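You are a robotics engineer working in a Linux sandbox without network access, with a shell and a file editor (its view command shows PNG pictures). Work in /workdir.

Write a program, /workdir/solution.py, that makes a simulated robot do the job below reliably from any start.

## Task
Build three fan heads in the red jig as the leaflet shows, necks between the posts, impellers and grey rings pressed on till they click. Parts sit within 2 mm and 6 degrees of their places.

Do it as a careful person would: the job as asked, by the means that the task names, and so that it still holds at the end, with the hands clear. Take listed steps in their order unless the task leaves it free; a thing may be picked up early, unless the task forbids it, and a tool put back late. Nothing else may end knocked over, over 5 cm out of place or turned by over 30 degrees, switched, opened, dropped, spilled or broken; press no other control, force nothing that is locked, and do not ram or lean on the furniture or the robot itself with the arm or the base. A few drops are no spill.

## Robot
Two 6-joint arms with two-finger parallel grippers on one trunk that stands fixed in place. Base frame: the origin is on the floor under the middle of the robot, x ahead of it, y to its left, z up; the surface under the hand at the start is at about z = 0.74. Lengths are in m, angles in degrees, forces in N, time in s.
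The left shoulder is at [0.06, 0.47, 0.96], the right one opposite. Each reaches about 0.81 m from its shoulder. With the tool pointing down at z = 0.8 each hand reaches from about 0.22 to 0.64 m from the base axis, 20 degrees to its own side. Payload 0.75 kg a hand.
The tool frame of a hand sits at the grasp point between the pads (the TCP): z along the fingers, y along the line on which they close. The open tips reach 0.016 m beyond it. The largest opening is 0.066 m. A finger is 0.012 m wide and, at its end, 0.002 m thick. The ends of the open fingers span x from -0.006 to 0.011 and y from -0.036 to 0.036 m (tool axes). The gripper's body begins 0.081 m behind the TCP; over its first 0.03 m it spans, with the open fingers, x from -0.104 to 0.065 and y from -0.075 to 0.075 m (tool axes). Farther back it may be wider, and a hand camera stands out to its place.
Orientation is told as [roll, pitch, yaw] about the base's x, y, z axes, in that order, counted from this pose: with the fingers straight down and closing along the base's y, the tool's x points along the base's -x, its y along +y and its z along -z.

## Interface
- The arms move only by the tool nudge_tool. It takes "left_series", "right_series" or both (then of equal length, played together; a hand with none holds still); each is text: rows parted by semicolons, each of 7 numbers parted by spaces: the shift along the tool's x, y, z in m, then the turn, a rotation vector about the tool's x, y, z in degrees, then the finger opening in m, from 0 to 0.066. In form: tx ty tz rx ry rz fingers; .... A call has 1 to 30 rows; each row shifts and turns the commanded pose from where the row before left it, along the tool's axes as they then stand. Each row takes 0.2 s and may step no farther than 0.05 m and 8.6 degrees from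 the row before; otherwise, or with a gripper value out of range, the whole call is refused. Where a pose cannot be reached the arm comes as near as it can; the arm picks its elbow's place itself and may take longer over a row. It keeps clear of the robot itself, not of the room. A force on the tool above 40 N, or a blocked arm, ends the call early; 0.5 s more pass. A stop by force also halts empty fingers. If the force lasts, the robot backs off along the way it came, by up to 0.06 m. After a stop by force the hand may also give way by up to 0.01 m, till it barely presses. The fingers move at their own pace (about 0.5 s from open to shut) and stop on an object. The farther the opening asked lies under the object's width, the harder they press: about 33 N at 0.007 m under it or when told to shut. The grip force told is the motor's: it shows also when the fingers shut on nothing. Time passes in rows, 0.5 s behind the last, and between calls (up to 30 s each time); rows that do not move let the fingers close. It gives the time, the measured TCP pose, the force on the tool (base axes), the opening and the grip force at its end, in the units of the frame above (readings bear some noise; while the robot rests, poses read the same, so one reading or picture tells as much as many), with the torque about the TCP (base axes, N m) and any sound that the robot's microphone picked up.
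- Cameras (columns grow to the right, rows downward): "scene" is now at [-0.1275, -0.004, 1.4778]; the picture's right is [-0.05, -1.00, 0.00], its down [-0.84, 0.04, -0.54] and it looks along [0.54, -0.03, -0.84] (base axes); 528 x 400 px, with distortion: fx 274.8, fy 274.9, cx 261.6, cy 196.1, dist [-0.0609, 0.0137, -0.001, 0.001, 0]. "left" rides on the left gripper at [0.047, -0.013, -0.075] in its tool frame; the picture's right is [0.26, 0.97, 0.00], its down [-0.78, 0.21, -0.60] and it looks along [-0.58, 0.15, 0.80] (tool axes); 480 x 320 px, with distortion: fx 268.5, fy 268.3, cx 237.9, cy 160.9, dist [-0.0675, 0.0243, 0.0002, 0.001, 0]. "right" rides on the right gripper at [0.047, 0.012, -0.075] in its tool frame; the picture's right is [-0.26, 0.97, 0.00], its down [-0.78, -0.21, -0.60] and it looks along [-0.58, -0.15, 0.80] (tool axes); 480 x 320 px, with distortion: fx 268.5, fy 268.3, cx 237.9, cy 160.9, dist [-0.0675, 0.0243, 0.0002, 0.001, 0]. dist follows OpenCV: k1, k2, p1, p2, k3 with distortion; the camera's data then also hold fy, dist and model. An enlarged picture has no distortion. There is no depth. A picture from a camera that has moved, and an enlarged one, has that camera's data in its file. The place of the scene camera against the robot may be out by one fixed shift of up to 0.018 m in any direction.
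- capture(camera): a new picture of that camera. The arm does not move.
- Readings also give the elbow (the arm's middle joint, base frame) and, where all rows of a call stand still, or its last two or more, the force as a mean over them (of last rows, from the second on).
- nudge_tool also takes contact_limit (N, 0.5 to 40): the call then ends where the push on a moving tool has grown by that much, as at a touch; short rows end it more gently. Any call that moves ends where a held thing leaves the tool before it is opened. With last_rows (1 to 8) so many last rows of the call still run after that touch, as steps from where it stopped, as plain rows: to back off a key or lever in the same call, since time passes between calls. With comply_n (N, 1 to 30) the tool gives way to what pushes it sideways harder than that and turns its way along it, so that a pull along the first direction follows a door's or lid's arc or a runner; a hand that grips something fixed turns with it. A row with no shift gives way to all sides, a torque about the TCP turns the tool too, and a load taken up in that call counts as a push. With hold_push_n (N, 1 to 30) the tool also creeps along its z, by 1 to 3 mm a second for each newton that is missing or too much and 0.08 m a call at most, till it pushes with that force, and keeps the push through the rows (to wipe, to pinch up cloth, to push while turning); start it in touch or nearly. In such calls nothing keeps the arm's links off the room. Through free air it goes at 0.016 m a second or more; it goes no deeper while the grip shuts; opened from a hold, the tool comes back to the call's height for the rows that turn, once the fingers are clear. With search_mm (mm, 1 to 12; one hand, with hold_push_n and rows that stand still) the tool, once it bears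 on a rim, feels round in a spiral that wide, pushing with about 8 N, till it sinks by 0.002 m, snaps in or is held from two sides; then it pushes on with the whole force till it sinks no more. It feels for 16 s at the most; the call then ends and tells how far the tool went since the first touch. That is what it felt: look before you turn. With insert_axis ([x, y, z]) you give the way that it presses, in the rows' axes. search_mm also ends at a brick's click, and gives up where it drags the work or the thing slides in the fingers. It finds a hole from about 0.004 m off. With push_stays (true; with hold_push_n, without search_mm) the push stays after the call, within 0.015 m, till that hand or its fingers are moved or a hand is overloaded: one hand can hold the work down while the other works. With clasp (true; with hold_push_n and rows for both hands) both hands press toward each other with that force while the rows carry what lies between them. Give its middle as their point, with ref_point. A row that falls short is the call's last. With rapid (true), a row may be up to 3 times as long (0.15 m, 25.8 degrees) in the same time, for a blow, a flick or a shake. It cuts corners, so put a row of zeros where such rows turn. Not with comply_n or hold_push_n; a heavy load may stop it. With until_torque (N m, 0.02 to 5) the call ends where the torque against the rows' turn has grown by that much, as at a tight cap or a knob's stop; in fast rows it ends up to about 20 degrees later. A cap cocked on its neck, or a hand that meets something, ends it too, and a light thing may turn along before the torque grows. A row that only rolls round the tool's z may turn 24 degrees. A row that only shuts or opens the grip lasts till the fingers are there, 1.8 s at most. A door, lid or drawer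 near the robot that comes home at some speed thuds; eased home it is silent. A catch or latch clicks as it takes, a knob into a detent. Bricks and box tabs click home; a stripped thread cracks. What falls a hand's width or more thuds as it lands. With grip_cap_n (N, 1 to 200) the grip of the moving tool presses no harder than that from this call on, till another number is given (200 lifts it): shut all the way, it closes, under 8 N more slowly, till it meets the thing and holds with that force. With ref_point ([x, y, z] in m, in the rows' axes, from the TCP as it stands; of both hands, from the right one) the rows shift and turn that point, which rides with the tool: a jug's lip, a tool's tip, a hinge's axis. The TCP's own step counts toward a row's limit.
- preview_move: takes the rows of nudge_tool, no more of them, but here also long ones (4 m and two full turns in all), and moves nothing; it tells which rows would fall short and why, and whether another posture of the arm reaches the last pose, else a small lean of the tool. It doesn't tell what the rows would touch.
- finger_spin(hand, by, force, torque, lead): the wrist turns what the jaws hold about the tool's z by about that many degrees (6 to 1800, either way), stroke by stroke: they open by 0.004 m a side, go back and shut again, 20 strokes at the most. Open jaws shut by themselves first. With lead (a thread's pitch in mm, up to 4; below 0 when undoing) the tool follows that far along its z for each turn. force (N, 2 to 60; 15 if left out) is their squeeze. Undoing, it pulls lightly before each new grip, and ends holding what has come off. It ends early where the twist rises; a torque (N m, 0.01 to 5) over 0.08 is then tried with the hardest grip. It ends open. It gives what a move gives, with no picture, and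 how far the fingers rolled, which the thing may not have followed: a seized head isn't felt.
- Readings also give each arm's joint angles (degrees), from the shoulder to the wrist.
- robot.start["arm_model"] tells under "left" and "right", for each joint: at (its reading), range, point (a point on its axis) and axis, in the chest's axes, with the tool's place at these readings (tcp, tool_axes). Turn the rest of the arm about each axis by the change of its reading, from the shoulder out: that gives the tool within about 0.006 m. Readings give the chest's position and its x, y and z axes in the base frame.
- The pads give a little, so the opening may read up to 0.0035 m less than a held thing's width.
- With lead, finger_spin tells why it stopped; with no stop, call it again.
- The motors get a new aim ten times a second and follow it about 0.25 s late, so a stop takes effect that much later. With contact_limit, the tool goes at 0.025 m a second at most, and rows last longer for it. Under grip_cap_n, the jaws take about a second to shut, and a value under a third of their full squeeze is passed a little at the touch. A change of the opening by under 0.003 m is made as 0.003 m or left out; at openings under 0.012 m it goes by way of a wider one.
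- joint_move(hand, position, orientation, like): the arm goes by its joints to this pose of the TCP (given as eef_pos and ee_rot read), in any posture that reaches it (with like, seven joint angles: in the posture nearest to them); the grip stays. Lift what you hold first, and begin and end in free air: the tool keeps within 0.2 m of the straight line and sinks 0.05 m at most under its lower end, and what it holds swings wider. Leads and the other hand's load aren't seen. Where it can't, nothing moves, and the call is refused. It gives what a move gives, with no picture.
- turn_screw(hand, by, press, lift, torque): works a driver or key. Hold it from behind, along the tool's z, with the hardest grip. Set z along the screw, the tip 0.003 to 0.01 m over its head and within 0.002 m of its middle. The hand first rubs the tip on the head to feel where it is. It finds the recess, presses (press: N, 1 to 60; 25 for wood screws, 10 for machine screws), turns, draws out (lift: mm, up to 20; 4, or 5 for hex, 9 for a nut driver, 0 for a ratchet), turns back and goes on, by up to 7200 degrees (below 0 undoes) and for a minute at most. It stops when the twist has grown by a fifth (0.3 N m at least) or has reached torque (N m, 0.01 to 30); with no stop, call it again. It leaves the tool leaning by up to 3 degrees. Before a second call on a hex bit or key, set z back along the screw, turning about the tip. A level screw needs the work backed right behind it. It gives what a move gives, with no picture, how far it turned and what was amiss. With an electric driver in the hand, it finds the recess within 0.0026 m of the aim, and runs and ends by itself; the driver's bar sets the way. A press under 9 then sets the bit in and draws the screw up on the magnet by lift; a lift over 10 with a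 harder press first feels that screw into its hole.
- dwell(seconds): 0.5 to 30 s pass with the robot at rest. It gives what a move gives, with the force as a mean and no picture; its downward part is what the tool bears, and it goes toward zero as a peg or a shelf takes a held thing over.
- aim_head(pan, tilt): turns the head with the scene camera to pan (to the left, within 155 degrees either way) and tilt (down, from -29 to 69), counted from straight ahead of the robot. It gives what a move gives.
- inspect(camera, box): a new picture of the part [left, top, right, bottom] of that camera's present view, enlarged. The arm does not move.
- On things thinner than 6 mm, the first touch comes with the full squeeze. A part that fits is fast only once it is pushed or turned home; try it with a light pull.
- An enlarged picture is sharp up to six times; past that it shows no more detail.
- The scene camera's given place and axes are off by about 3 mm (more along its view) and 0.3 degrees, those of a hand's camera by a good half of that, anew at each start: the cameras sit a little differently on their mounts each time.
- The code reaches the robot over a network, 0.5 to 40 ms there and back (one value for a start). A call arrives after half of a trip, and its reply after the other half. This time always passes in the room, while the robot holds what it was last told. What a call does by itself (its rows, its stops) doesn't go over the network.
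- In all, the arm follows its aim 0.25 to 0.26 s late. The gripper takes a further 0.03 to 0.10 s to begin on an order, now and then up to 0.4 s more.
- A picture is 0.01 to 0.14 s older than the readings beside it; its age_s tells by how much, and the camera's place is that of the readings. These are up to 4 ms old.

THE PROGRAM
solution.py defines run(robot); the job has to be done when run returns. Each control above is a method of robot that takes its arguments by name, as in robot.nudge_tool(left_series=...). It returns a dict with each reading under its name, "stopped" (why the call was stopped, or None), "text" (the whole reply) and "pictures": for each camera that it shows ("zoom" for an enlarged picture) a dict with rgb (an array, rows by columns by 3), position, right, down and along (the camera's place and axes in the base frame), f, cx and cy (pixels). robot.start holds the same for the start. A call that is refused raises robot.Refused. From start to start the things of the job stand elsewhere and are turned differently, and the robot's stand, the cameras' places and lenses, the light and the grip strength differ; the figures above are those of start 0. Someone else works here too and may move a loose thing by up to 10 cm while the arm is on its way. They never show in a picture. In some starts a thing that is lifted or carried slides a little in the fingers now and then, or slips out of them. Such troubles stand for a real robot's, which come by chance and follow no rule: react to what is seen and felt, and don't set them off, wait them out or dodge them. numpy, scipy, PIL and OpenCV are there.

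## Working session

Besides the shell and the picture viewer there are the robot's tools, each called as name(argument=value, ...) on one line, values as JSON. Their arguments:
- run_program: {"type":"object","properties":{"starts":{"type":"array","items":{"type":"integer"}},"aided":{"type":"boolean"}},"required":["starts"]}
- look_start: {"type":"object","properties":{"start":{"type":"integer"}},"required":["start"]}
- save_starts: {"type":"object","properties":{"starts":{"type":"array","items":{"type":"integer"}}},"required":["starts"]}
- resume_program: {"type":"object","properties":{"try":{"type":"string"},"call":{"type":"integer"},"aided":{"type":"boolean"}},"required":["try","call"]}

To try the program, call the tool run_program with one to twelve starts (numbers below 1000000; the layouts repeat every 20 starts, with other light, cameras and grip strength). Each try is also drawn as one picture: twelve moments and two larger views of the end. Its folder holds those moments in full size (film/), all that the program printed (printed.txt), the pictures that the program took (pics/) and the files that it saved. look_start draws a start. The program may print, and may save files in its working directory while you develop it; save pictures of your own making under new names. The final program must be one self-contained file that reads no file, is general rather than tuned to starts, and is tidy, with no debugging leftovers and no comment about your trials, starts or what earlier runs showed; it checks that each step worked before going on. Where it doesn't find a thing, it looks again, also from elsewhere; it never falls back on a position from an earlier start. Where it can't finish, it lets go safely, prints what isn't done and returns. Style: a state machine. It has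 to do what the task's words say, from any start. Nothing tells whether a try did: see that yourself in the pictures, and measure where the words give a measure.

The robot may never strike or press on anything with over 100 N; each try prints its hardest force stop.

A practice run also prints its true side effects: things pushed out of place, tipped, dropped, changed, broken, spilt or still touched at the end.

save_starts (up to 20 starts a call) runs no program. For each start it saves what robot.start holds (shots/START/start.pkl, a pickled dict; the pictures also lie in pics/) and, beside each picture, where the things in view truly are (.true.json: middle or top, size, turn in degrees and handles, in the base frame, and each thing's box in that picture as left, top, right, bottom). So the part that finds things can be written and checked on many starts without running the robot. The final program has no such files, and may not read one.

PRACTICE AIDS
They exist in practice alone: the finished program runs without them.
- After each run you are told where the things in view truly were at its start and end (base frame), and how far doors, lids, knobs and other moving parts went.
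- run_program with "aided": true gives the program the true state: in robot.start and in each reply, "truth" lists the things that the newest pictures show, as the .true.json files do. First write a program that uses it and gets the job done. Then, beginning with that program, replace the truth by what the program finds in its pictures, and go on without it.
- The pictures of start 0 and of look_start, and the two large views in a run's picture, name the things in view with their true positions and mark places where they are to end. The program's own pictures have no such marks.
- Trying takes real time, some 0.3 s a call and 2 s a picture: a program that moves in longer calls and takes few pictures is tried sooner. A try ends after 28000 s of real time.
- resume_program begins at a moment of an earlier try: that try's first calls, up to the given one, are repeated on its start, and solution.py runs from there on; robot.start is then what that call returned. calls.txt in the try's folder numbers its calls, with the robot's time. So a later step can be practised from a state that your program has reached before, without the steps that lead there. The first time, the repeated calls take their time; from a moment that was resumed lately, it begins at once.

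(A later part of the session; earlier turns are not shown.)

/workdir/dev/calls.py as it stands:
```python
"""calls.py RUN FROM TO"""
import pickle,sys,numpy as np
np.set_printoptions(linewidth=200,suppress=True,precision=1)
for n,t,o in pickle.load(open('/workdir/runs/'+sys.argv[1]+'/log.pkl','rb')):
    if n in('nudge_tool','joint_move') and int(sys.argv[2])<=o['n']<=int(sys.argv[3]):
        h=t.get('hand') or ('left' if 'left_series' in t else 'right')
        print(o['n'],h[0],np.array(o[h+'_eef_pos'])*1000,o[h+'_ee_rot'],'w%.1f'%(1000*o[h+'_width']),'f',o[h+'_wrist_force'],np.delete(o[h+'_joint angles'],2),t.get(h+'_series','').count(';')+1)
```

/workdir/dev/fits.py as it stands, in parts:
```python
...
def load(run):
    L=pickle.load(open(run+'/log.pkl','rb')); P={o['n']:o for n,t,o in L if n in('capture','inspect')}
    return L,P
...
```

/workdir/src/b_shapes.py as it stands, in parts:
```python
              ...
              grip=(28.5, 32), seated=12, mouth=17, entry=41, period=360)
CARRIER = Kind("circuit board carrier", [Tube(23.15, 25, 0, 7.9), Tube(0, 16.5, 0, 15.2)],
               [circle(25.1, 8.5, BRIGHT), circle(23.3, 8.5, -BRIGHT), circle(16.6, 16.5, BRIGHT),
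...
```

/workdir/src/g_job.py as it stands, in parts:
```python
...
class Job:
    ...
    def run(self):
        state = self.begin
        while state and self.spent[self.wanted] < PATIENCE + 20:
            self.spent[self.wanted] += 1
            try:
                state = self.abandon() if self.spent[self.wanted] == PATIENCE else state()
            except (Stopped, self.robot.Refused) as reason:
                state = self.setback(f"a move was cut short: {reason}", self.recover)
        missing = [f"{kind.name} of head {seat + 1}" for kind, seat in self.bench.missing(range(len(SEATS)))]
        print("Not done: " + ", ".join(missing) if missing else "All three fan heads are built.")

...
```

View /tmp/a.png

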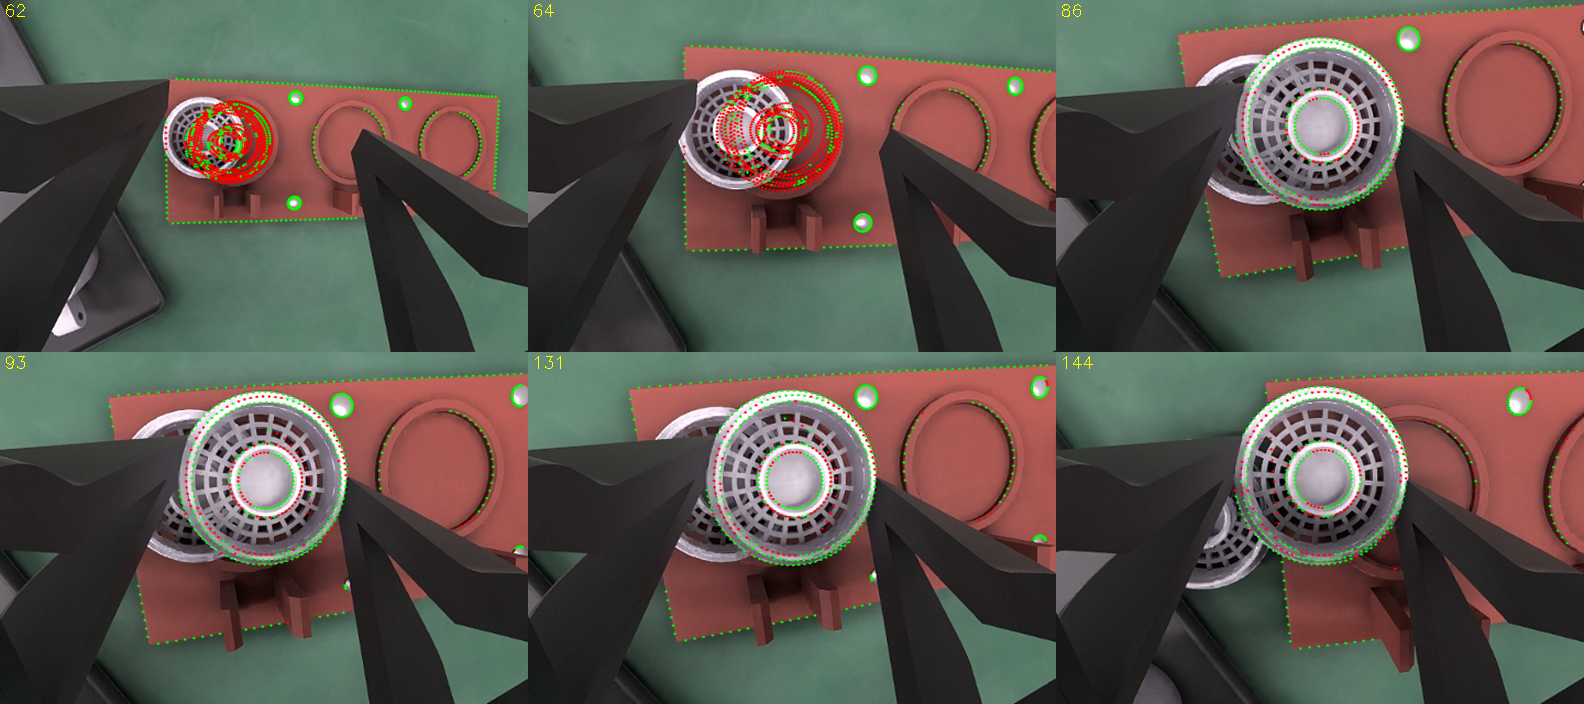

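```bash
cd /workdir && grep -v "fit \|watch\|push\|stops so far\|RECOVER\|SEARCH" runs/022_start48/log.txt | awk '$1>=203 && $1<=420' | grep -v "GRASP\|LIFT\|LOWER\|SETTLE\|RELEASE\|VERIFY\|ALIGN\|PUT_D\|SURVEY" | cut -c1-260 | sed 's/a move was cut short: //; s/(the readings.*//' | head -60; python3 dev/calls.py 022_start48 203 245 | awk 'NR%2==1' | cut -c1-130
```

```text
 203   247 ### SETBACK the arm does not settle
 205   247 ### SETBACK a pose was out of reach
 207   249 TRANSPORT
 209   251 ### SETBACK it has slid in the fingers
 209   251 TRANSPORT
 210   254 ### SETBACK a pose was out of reach
 212   256 TRANSPORT
 213   258 ### SETBACK a pose was out of reach
 215   259 TRANSPORT
 216   261 ### SETBACK a pose was out of reach
 218   263 TRANSPORT
 219   266 ### SETBACK a pose was out of reach
 221   267 TRANSPORT
 222   270 ### SETBACK a pose was out of reach
 224   272 TRANSPORT
 225   274 ### SETBACK a pose was out of reach
 227   276 TRANSPORT
 228   282 ### SETBACK stopped in row 26 (left hand): the force on the tool passed its limit at 40 N 
 230   284 TRANSPORT
 234   288 ### SETBACK stopped in row 1 (left hand): the force on the tool passed its limit at 40 N 
 236   290 TRANSPORT
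 241   294 ### SETBACK stopped in row 1 (left hand): the force on the tool passed its limit at 54 N 
 256   303    FOUND 17 Counter({'ring': 3, 'ille': 3, 'rier': 3, 'otor': 3, 'ller': 3, 'rrel': 2})
 260   353    POSE barrel [-157.8  385.9    6.1] tilt 8
 260   353    POSE barrel [-157.8  385.9    6.1] tilt 8
 260   353 APPROACH left rear grille [  2.3 177.9  -6.3] seat 0 t36 h-28/-12 c13
 262   386 GAUGE
 266   390    POSE rear grille [  5.4 178.6  -9.3] tilt 0
 266   390 APPROACH left rear grille [  5.4 178.6  -9.3] seat None t30 h-52/-68 c14
 277   417 TRANSPORT
 283   425 APPROACH left rear grille [-240.2   71.1   -9.7] seat 0 t33 h-48/-12 c7
 304   459 TRANSPORT
 323   476    SEATED rear grille 0 True [ 0.1 -0.6  0. ]
 323   476 APPROACH left rear grille [-53.8 328.4  -2.7] seat None t30 h-64/-68 c12
 339   503 TRANSPORT
 340   509 DROP rear grille 16 19
 340   509 ### SETBACK test drop
 356   524    FOUND 17 Counter({'ring': 3, 'rier': 3, 'otor': 3, 'ller': 3, 'ille': 2, 'rrel': 2})
 360   560    POSE barrel [-158.9  387.6    5.2] tilt 7
 360   560    POSE barrel [-158.9  387.6    5.2] tilt 7
 361   590 APPROACH right rear grille [-240.2   72.9   -6.3] seat 1 t30 h48/12 c5
 363   595 GAUGE
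 367   599    POSE rear grille [-238.6   74.2  -10.5] tilt 0
 367   599 APPROACH right rear grille [-238.6   74.2  -10.5] seat 1 t30 h48/12 c5
 380   610 TRANSPORT
 394   623    SEATED rear grille 1 True [-0.2  0.   0. ]
 395   629 APPROACH left rear grille [-94.  423.7  -6.1] seat None t30 h28/-48 c12
 406   639 TRANSPORT
 407   642 DROP rear grille 9 25
 407   642 ### SETBACK test drop
203 l [588.7  41.6 772.3] [-3.1, 28.4, 159.1] w53.0 f [6.7, 0.4, 5.5] [  42.9   69.2   32.9  -16.5   53.4 -150.3] 2
206 l [575.2  36.2 785.3] [-3.8, 25.5, 157.5] w53.3 f [5.5, 8.8, -3.0] [  43.8   68.5   30.9  -14.8   58.7 -152.6] 2
208 l [572.9  29.8 772.5] [-3.5, 27.4, 157.9] w53.0 f [5.3, -0.6, 15.8] [  44.6   68.6   33.7  -16.6   54.4 -149.8] 6
211 l [566.   18.7 808.7] [-3.5, 26.1, 159.3] w53.3 f [3.7, 5.4, -5.2] [  45.8   70.6   22.4  -15.4   65.3 -150.3] 2
213 l [513.9 -19.5 784.6] [-2.6, 22.6, 154.8] w53.3 f [3.1, -5.3, 0.9] [  50.7   70.8   25.7  -13.2   64.6 -150.3] 19
215 l [486.  -31.9 805.2] [-2.8, 19.3, 152.8] w53.3 f [3.9, -4.2, 1.1] [  52.9   70.3   22.   -11.4   71.7 -151.7] 1
217 l [421.8 -48.4 789.9] [-3.8, 11.4, 147.8] w53.3 f [-3.5, 5.8, -3.3] [  57.7   70.2   23.7   -8.5   77.5 -153. ] 2
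219 l [395.  -47.8 757.2] [-5.0, 8.3, 147.2] w53.3 f [-9.5, 17.2, 3.1] [  59.7   70.2   29.6   -8.5   75.1 -150.9] 25
221 l [365.9 -52.4 774. ] [-5.7, 4.5, 145.1] w53.3 f [2.8, -4.1, -0.5] [  62.    69.8   27.    -7.2   81.8 -151.8] 1
223 l [315.  -55.  777.7] [-7.5, -1.4, 142.8] w53.3 f [8.0, -18.7, -4.0] [  66.1   69.7   26.6   -6.    88.6 -150.8] 2
225 l [288.  -60.9 780. ] [-7.5, -3.8, 140.4] w53.3 f [0.3, -3.3, 2.7] [  68.4   70.5   24.5   -4.7   91.9 -151.4] 24
227 l [258.  -59.7 796.3] [-8.3, -7.8, 138.6] w53.3 f [1.6, -5.4, -1.3] [  70.7   71.    20.9   -3.5   99.  -151.5] 1
229 l [512.8 234.2 817.9] [-3.6, 31.6, -167.2] w53.6 f [-0.2, 0.1, -5.8] [ 37.5  33.1  96.3 -43.1  40.4 -97.7] 1
231 l [515.4 256.5 762.8] [-2.9, 30.8, -164.8] w53.3 f [-7.9, 3.6, 19.0] [ 34.8  39.   98.5 -49.3  34.  -89.4] 7
234 l [523.5 251.5 762.6] [-1.1, 31.8, -160.6] w53.3 f [2.4, -4.1, -0.6] [ 35.2  40.5  96.  -49.7  35.3 -85.7] 1
236 l [504.  242.1 784.1] [-4.8, 29.5, -163.3] w53.3 f [-0.5, 0.1, 1.3] [ 37.5  37.2  96.2 -43.   40.9 -92.9] 1
239 l [526.  251.3 762. ] [-0.8, 31.7, -161.6] w53.3 f [-10.2, 4.7, 27.1] [ 34.7  40.5  96.  -49.8  34.2 -86.9] 1
241 l [525.7 254.4 763.2] [-1.3, 32.1, -159.6] w58.0 f [0.9, 0.8, 1.1] [ 34.9  40.7  95.5 -49.7  36.1 -85.3] 2
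243 l [506.5 243.7 782.1] [-5.1, 29.9, -162.4] w65.8 f [2.8, -1.9, -1.4] [ 37.4  37.9  95.4 -43.5  41.7 -91.8] 1
245 l [487.5 235.3 819.9] [-9.7, 26.9, -165.1] w65.8 f [-1.2, 1.3, 1.6] [  39.6   33.6   93.6  -36.4   51.1 -100.3] 3
```

```bash
cd /workdir && grep "DROP\|POSE\|FOUND\|SEATED\|SETBACK" runs/022_start48/log.txt | awk '$1>=407' | grep -v "test drop\|POSE barrel \[-1[45]" | sed 's/Counter.*//; s/circuit board //' | uniq -f2 | cut -c1-100 | head -70
```

```text
 407   642 DROP rear grille 9 25
 422   651    FOUND 17 
 426   701    POSE barrel [-166.8  387.6   -4.9] tilt 1
 436   754    POSE rear grille [-133.8  283.1   -5.9] tilt 0
 485   813    SEATED rear grille 2 True [-0.1 -0.3  0. ]
 505   833 DROP motor 10 22
 520   842    FOUND 17 
 534   929    POSE motor [-159.2 -141.1   -9.9] tilt 0
 584   994    SEATED motor 0 True [ 0.6 -0.7  0. ]
 601  1036 DROP motor 12 22
 617  1052    FOUND 16 
 620  1075    POSE motor [ -0.7 -97.9  11.4] tilt 0
 624  1095    POSE barrel [-87.3 225.3  -5.7] tilt 3
 627  1123 ### SETBACK it is not where it was
 638  1127    FOUND 16 
 641  1150    POSE motor [  13.  -108.1   20. ] tilt 0
 645  1171    POSE barrel [-88.9 227.1  -5.2] tilt 3
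 649  1210 ### SETBACK it is not where it was
 661  1221    FOUND 16 
 664  1244    POSE motor [ 19.9 -95.4   4.9] tilt 0
 670  1278    POSE barrel [-167.1  387.5   -5.4] tilt 1
 680  1328    POSE motor [ -5.5 -92.3  -6.9] tilt 18
 708  1358    SEATED motor 1 True [-0.4 -0.2  0. ]
 708  1358 ### SETBACK none is found within reach
 723  1371    FOUND 16 
 726  1394    POSE motor [  -6.9 -111.6   21.3] tilt 0
 730  1414    POSE barrel [-87.8 226.6  -5.7] tilt 2
 739  1451    POSE motor [  -6.  -111.3   -5.3] tilt 16
 739  1451 ### SETBACK none is found within reach
 753  1458    FOUND 16 
 756  1482    POSE motor [  1.7 -97.3  10.3] tilt 0
 760  1502    POSE barrel [-88.1 226.7  -5.5] tilt 2
 763  1523 ### SETBACK it is not where it was
 774  1527    FOUND 16 
 777  1551    POSE motor [  0.2 -11.6  23.1] tilt 1
 783  1590    POSE barrel [-166.8  387.4   -5.3] tilt 1
 790  1627    POSE motor [ 2.5 -1.3 10.7] tilt 8
 801  1639 ### SETBACK the fingers missed it
 817  1652 DROP motor 7 10
 824  1659 ### SETBACK it is not home
 824  1659    SEATED motor 2 False [ 1.1 -0.3  4.1]
 826  1663 ### SETBACK it is not where it was
 837  1667    FOUND 16 
 840  1692    POSE motor [ -15.8 -103.1    4.9] tilt 0
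 846  1729    POSE barrel [-167.   387.6   -5.4] tilt 1
 855  1773    POSE motor [ -14.4 -103.7   11.3] tilt 0
 882  1796    SEATED motor 2 True [ 0.3 -0.2  0. ]
 904  1834 DROP impeller 12 23
 920  1850    FOUND 17 
 924  1884    POSE barrel [-167.2  387.5   -5.7] tilt 0
 934  1928    POSE impeller [-141.8  -95.7  -10.7] tilt 0
 989  1989    SEATED impeller 0 True [ 1.  -0.2  0. ]
1009  2014 DROP impeller 6 21
1024  2022    FOUND 17 
1028  2055    POSE barrel [-166.4  387.5   -5.3] tilt 1
1037  2090    POSE impeller [   1.2 -290.    -6. ] tilt 0
1083  2132 ### SETBACK it is not home
1083  2132    SEATED impeller 1 False [-1.7 -1.3 -2.8]
1085  2136 ### SETBACK it is not where it was
1096  2143    FOUND 16 
1099  2168    POSE impeller [-4.5 -0.2 15.2] tilt 13
1107  2243    POSE barrel [-103.4  239.6   34.8] tilt 16
1110  2262 ### SETBACK it is not where it was
1121  2270    FOUND 16 
1128  2324    POSE impeller [ 0.3 96.3 28.9] tilt 1
1130  2341    POSE barrel [-88.1 226.5  -5.9] tilt 2
1138  2386    POSE impeller [ 0.9 94.7 23.6] tilt 0
1175  2431 ### SETBACK it sticks
1221  2458 ### SETBACK it sticks; the motor will be looked at
1230  2480 ### SETBACK it is not where it was
```

```bash
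cd /workdir && grep "DROP\|POSE\|SEATED\|SETBACK" runs/022_start48/log.txt | awk '$1>=1460' | grep -v "test drop\|POSE barrel \[-1[456]\|POSE motor" | sed 's/circuit board //' | uniq -f2 | cut -c1-100 | head -30; python3 - <<'E'
import pickle
L=pickle.load(open('/workdir/runs/022_start48/log.pkl','rb'))
print([o['n'] for n,t,o in L if n=='capture' and (615<o['n']<628 or 1470<o['n']<1477 or 1520<o['n']<1535)])
E
python3 dev/fits.py runs/022_start48 620,624,680,1128 4 1
```

```text
1475  3540 ### SETBACK it is not what it seemed
1475  3540    POSE barrel [-85.1 227.2  -6.5] tilt 3
1495  3608    POSE impeller [ 0.6 96.1 28.9] tilt 1
1497  3626    POSE barrel [-87.2 226.2  -6.1] tilt 1
1507  3655 DROP barrel 2 20
1531  3726    POSE impeller [ 0.6 96.  28.8] tilt 1
1535  3768    POSE barrel [-39.3 418.3   1.3] tilt 14
1543  3797    POSE barrel [-39.1 418.3   1.3] tilt 14
1573  3825    SEATED barrel 0 True [0.9 0.6 0. ]
1598  3853 DROP carrier 1 25
1622  3919    POSE impeller [-0.  96.5 26.8] tilt 0
1631  3946    POSE carrier [  51.5 -258.8   -4.7] tilt 0
1673  3996    SEATED carrier 0 True [-0.7  0.7  0. ]
1686  4010 DROP grey ring 7 16
1720  4135    POSE impeller [ -20.5 -100.    41.8] tilt 17
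1724  4166    POSE grey ring [ 34.4 210.8  -3.1] tilt 0
1732  4197    POSE grey ring [ 33.3 212.4  -2.9] tilt 8
1757  4218    SEATED grey ring 0 True [ 0.9 -0.1  0. ]
[620, 624, 627, 1475, 1525, 1527, 1531, 1533]
```

View /tmp/a.png

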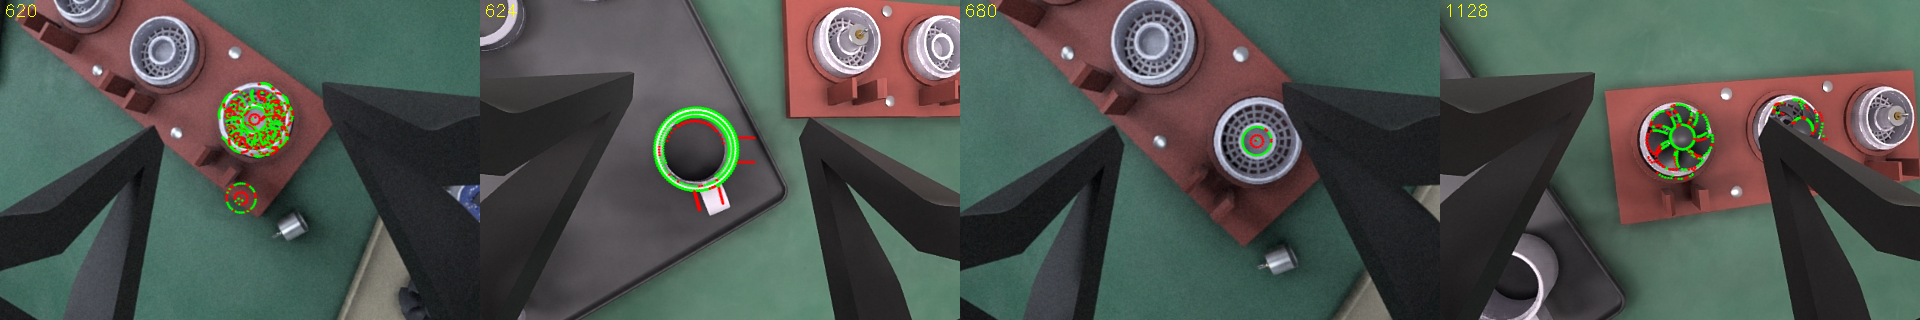

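```bash
cd /workdir; ls; ls src dev runs; wc -l src/*
```

```text
dev
pics
runs
shots
solution.py
src
start0
dev:
an10.py
an11.py
an13.py
an14.py
an15.py
an16.py
an17.py
an18.py
an19.py
an20.py
an21.py
an5.py
an6.py
an7.py
an8.py
an9.py
blade.py
calls.py
cam.py
circ.py
cover.py
dl.py
e1.py
e2.py
e3.py
e4.py
e5.py
e6.py
e7.py
ed.py
err1.py
err2.py
fing.py
fing2.py
fit0.py
fits.py
grip.py
jigba.py
jigfit.py
ld.py
lg.sh
log.py
mk.sh
mont.py
old_job.txt
plot.py
prof.py
prof2.py
replay.py
slides.py
stat.py
sweep.py
tri.py
tri2.py
x1.py
x2.py
x3.py
x4.py
x5.py
x6.py
x7.py
xlib.py

runs:
002_start0
003_start0
004_start0
005_start0
006_start0
007_start0
008_start0
009_start0
010_start1
010_start2
011_start3
012_start0
012_start4
013_start106
013_start219
013_start28
013_start337
013_start51
014_start6
015_start12
016_start0
017_start0
018_start39
019_start20
020_start41
020_start42
020_start43
020_start44
021_start43
021_start45
021_start46
021_start47
021_start48
021_start49
022_start48

src:
a_geometry.py
b_shapes.py
c_vision.py
d_arm.py
e_bench.py
f_plan.py
g_job.py
  156 src/a_geometry.py
  119 src/b_shapes.py
  197 src/c_vision.py
  194 src/d_arm.py
  135 src/e_bench.py
   81 src/f_plan.py
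  470 src/g_job.py
 1352 total
```

```bash
cd /workdir; cat src/a_geometry.py src/b_shapes.py
```

```text
from collections import Counter

import cv2
import numpy as np
from scipy.ndimage import gaussian_filter1d, maximum_filter1d
from scipy.optimize import least_squares
from scipy.spatial import ConvexHull
from scipy.spatial.transform import Rotation

UP = np.array([0.0, 0.0, 1.0])


# ---------------------------------------------------------------- geometry

def rotation(x=0.0, y=0.0, z=0.0):
    """Matrix of a rotation vector."""
    return cv2.Rodrigues(np.radians([x, y, z]))[0]


def wrapped(angle):
    return (angle + 180.0) % 360.0 - 180.0


def unit(v):
    return v / (np.linalg.norm(v, axis=-1, keepdims=True) + 1e-12)


def apart(a, b):
    """Level distance between two points."""
    return np.linalg.norm(np.subtract(a, b)[..., :2], axis=-1)


class Pose:
    """A place and a turn; `a @ b` chains poses or carries points."""

    def __init__(self, p=(0, 0, 0), R=np.eye(3)):
        self.p, self.R = np.array(p, float), R

    def __matmul__(self, other):
        if isinstance(other, Pose):
            return Pose(self @ other.p, self.R @ other.R)
        return np.asarray(other, float) @ self.R.T + self.p

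    def inverse(self):
        return Pose(-self.p @ self.R, self.R.T)

    def moved(self, step):
        """Shifted by step[:3] and turned about its own origin by step[3:], in the outer axes."""
        return Pose(self.p + step[:3], rotation(*step[3:]) @ self.R)

    def raised(self, height):
        return Pose(self.p + height * UP, self.R)

    def step_to(self, other):
        turn = Rotation.from_matrix(other.R @ self.R.T).as_rotvec(degrees=True)
        return np.r_[other.p - self.p, turn]

    @property
    def tilt(self):
        return np.degrees(np.arccos(np.clip(self.R[2, 2], -1, 1)))

    @property
    def yaw(self):
        return np.degrees(np.arctan2(self.R[1, 0] - self.R[0, 1], self.R[0, 0] + self.R[1, 1]))


class Tube:
    """A solid ring about the z axis."""

    def __init__(self, inner, outer, bottom, top):
        self.inner, self.outer, self.bottom, self.top = inner or -99.0, outer, bottom, top

    def distance(self, points):
        r, z = np.hypot(points[..., 0], points[..., 1]), points[..., 2]
        return np.maximum(np.maximum(r - self.outer, self.inner - r), np.maximum(z - self.top, self.bottom - z))

    def blocks(self, eye, points, margin):
        """Which sight lines from the points to the eye pass through the solid, grown by margin."""
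        ray = eye - points + 1e-9
        ends = (np.array([[self.bottom - margin], [self.top + margin]]) - points[:, 2]) / ray[:, 2]
        first, last = np.clip(np.sort(ends, axis=0), 0, 1)
        nearest = -(points[:, :2] * ray[:, :2]).sum(1) / (ray[:, :2] ** 2).sum(1)
        r = [np.hypot(*(points[:, :2] + t[:, None] * ray[:, :2]).T)
             for t in (np.clip(nearest, first, last), first, last)]
        return (last > first) & (r[0] < self.outer + margin) & (np.maximum(r[1], r[2]) > self.inner - margin)


class Hull:
    """The convex solid round some corners."""

    def __init__(self, corners):
        planes = np.unique(ConvexHull(corners).equations.round(6), axis=0)
        self.normals, self.offsets = planes[:, :3], planes[:, 3]

    def distance(self, points):
        return (points @ self.normals.T + self.offsets).max(-1)

    def blocks(self, eye, points, margin):
        outside = points @ self.normals.T + self.offsets - margin
        rate = (eye - points) @ self.normals.T + 1e-9
        crossing = -outside / rate
        first = np.where(rate < 0, crossing, 0).max(1).clip(0)
        return first < np.where(rate > 0, crossing, 1).min(1).clip(None, 1)


def box(xs, ys, zs):
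    return Hull([(x, y, z) for x in xs for y in ys for z in zs])


# An edge is a table with a row for each sample point.  CONTRAST is the change of colour on crossing
# it to the left of its direction (zero: any change).  It shows only to an eye toward which FACE
# points by a cosine of LEAST or more.
POINT, TANGENT, CONTRAST, FACE, LEAST = slice(0, 3), slice(3, 6), slice(6, 9), slice(9, 12), 12
BRIGHT, RED, BLUE, ANY = unit(np.array([[1.0, 1, 1], [1, -1, 0], [-1, 0, 1], [0, 0, 0]]))


def curve(points, contrast, wall=0, least=0.1):
    """An edge through the points.  With wall=1 (-1) the wall on its right (left) must face the eye."""
    points = np.asarray(points, float)
    tangents = unit(np.gradient(points, axis=0))
    face = wall * np.cross(tangents, UP) if wall else np.tile(UP, (len(points), 1))
    return np.c_[points, tangents, np.tile(contrast, (len(points), 1)), face, np.full(len(points), least)]


def circle(r, z, contrast, at=(0, 0), **sight):
    angles = np.linspace(0, 2 * np.pi, int(24 + 2.4 * r), endpoint=False)
    return curve(np.c_[at[0] + r * np.cos(angles), at[1] + r * np.sin(angles), z + 0 * angles], contrast, **sight)


def line(a, b, contrast, spacing=2.5, **sight):
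    count = max(3, int(np.linalg.norm(np.subtract(a, b)) / spacing))
    return curve(np.linspace(a, b, count + 2)[1:-1], contrast, **sight)


def carried(edges, pose):
    edges = edges.copy()
    edges[:, POINT] = pose @ edges[:, POINT]
    edges[:, TANGENT] = edges[:, TANGENT] @ pose.R.T
    edges[:, FACE] = edges[:, FACE] @ pose.R.T
    return edges


class Shape:
    """Solids, which hide things and stand in the way, and the edges by which the shape is seen."""

    def __init__(self, solids, edges):
        self.solids, self.edges = solids, np.vstack(edges)

    def distance(self, pose, points):
        local = pose.inverse() @ points
        return np.min([solid.distance(local) for solid in self.solids], axis=0)

    def hides(self, pose, eye, points, margin):
        back = pose.inverse()
        eye, points = back @ eye, back @ points
        return np.any([solid.blocks(eye, points, margin) for solid in self.solids], axis=0)


# ---------------------------------------------------------------- the things
# The world's origin is the middle seat of the jig, on the plate; x runs away from the posts.
# A part's origin is the middle of its foot.

JIG_HEIGHT = 750.0
MAT, TRAY, POST_HEIGHT = -9.7, -6.2, 36.5
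SEATS = [Pose((0, y, 0)) for y in (95, 0, -95)]


def jig_shape():
    solids, edges = [box((-61.85, 45.15), (-145.1, 145.1), (MAT, 0))], []
    corners = np.array([(45.15, -145.1, 0), (45.15, 145.1, 0), (-61.85, 145.1, 0), (-61.85, -145.1, 0)])
    for a, b in zip(corners, np.roll(corners, -1, axis=0)):
        edges += [line(a, b, RED, 4, wall=-1, least=0.02), line(a - 8.3 * UP, b - 8.3 * UP, RED, 4, wall=1)]
    edges += [circle(5.0, 1.4, -RED, (x, y)) for x in (34.2, -47.8) for y in (-47.55, 47.55)]
    for seat in SEATS:
        y = seat.p[1]
        edges += [circle(33.5, 3.95, BRIGHT, (0, y), wall=1, least=0.25)[::2],
                  circle(29.15, 3.0, -BRIGHT, (0, y), wall=-1, least=0.25)[::2]]
        solids += [box((-52, -36), (y + side * 9.5, y + side * 15.5), (0, POST_HEIGHT)) for side in (-1, 1)]
    return Shape(solids, edges)


def blade_edges():
    u = np.linspace(0.1, 0.9, 8)
    bow = u * (1 - u)
    lower = 8 + 13 * u, -54.9 + 8.3 * u - 14.4 * bow, 2.5 - 0.3 * u
    rim = 21 - 0.2 * u + 6.5 * bow, -46.6 * (1 - u), 2.3 + 9.3 * u
    upper = 20.8 - 12.8 * u, -19.7 * u - 15.5 * bow, 11.6 - 0.4 * u
    return [curve(np.c_[r * np.cos(np.radians(a + turn)), r * np.sin(np.radians(a + turn)), z], -BRIGHT, least=least)
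            for turn in np.arange(7) * 360 / 7 for (r, a, z), least in ((lower, 0.85), (rim, 0.1), (upper, 0.85))]


def finger_edge(side, opening, back, front, outer):
    """A point of a finger's front or rear edge, inside or outside, that far back from its tip."""
    x = 8.3 + 0.19 * back if front else -1.4 - 0.36 * back
    y = min(2.7 + 0.48 * back, 27.5) if outer else 0.1 * back
    return np.array([x, side * (opening / 2 + y), 16 - back])


def gripper_shape(opening):
    solids, edges = [], []
    for side in (-1, 1):
        corners = [finger_edge(side, opening, back, front, outer)
                   for back in (0, 52, 70) for front in (0, 1) for outer in (0, 1)]
        bulge = [finger_edge(side, opening, back, 1, outer) + (10, 0, 0) for back in (62, 80) for outer in (0, 1)]
        solids += [Hull(corners), Hull(corners[4:] + bulge)]
        for a, b, spacing in (((0, 1, 1), (30, 1, 1), 1.5), ((0, 0, 0), (0, 1, 0), 1), ((45, 0, 0), (0, 0, 0), 2)):
            edges.append(line(finger_edge(side, opening, *a), finger_edge(side, opening, *b),
                              side * BRIGHT, spacing, least=-1))
    return Shape(solids, edges)


def gripper_skin(opening):
    """Points on those faces of the gripper that can meet something."""
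    points = [np.linspace(finger_edge(side, opening, back, 0, outer), finger_edge(side, opening, back, 1, outer), 5)
              for side in (-1, 1) for outer in (0, 1) for back in np.arange(0, 8.1, 0.6) ** 2]
    points += [np.linspace((x, -y, z), (x, y, z), y // 3)
               for x, y, z in ((-104, 22, -94), (-114, 22, -120), (-85, 22, -100), (-25, 75, -73), (-45, 15, -85))]
    return np.vstack(points)


class Kind:
    """One kind of part.

    grip: radius and height at which the fingertips take it.  seated: the height of its foot in the
    finished head.  mouth: the height of its foot where it begins to engage; entry: where it begins to
    pass close by other parts.  period: the angle after which it looks the same, 0 if it is round.
    """

    def __init__(self, name, solids, edges, grip, seated, mouth, entry=0, period=0, clicks=False):
        self.name, self.shape, self.period, self.clicks = name, Shape(solids, edges), period, clicks
        self.grip_radius, self.grip_height = grip
        self.seated, self.mouth, self.entry = seated, mouth, max(mouth, entry)
        self.leeway = np.clip((mouth - seated) / 2, 2.2, 3.2)
        self.radius = max(solid.outer for solid in solids if isinstance(solid, Tube))
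        self.height = max(solid.top for solid in solids if isinstance(solid, Tube))
        self.outline = np.vstack([self.shape.edges[::3, POINT], self.shape.edges[::3, POINT] * (1, 1, 0)])
        self.opening = min(66.0, 2 * self.grip_radius + 10)

    def turned(self, pose, most=180):
        """The pose in all the turns that look different, up to so many degrees either way."""
        most = min(most, self.period / 2)
        return [pose @ Pose(R=rotation(z=yaw)) for yaw in np.arange(-most, most, 6.5)]

    def tilted(self, pose, *tilts):
        """The pose tilted about the part's middle, in all directions."""
        middle = Pose(UP * self.height / 2)
        return [pose @ middle @ Pose(R=rotation(*rotation(z=way) @ (tilt, 0, 0))) @ middle.inverse()
                for tilt in tilts for way in range(0, 360, 45)]


JIG = jig_shape()
GRILLE = Kind("rear grille", [Tube(23.4, 28, 0, 12), Tube(23.4, 25.1, 12, 17), Tube(9.2, 12, 0, 11.3)],
              [circle(28.05, 11.9, BRIGHT), circle(25.2, 17, BRIGHT), circle(23.45, 17, -BRIGHT),
               circle(12, 11.9, BRIGHT), circle(9.2, 11.3, -BRIGHT)],
              grip=(28, 8.5), seated=0, mouth=4)
MOTOR = Kind("motor", [Tube(0, 9, 0, 19.4), Tube(0, 1.5, 20, 28)],
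             [circle(8.55, 20, ANY), circle(3.6, 21, -BLUE)[::2], circle(1.2, 27.5, ANY)[::2],
              circle(9, 3.5, BRIGHT, wall=1, least=0.2), circle(9, 0.7, -BRIGHT, wall=1, least=0.2)],
             grip=(9, 16.3), seated=3, mouth=12)
IMPELLER = Kind("impeller", [Tube(0, 7.9, 0, 15), Tube(0, 22, 0, 1.7)], [circle(7.9, 15.5, ANY)] + blade_edges(),
                grip=(8, 12.6), seated=24.3, mouth=32, period=360 / 7, clicks=True)
BARREL = Kind("barrel", [Tube(23.35, 28.5, 5.5, 31), Tube(25.55, 28.5, 0, 35.6), box((-50.5, -28), (-9, 9), (10, 26))],
              [circle(28.6, 36, BRIGHT), circle(25.55, 35.6, -BRIGHT), circle(23.35, 30.9, -BRIGHT),
               circle(23.35, 5.5, -BRIGHT)[::2], line((-28, 9, 26), (-44, 9, 26), BRIGHT, 1),
               line((-44, -9, 26), (-28, -9, 26), BRIGHT, 1)],
              grip=(28.5, 32), seated=12, mouth=17, entry=41, period=360)
CARRIER = Kind("circuit board carrier", [Tube(23.15, 25, 0, 7.9), Tube(0, 16.5, 0, 15.2)],
               [circle(25.1, 8.5, BRIGHT), circle(23.3, 8.5, -BRIGHT), circle(16.6, 16.5, BRIGHT),
                circle(15.2, 16.5, -BRIGHT)],
               grip=(16.5, 13), seated=43, mouth=48)
RING = Kind("grey ring", [Tube(21.85, 28.45, 5.2, 11.4), Tube(25.5, 28.45, 0, 11.8)],
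            [circle(28.45, 12, BRIGHT), circle(21.85, 11.4, -BRIGHT), circle(21.85, 5.2, ANY)[::2]],
            grip=(28.4, 7.5), seated=48, mouth=51, clicks=True)
LEAFLET_ORDER = (GRILLE, MOTOR, IMPELLER, BARREL, CARRIER, RING)
SITS_ON = {MOTOR: GRILLE, IMPELLER: MOTOR, BARREL: GRILLE, CARRIER: BARREL, RING: BARREL}
```

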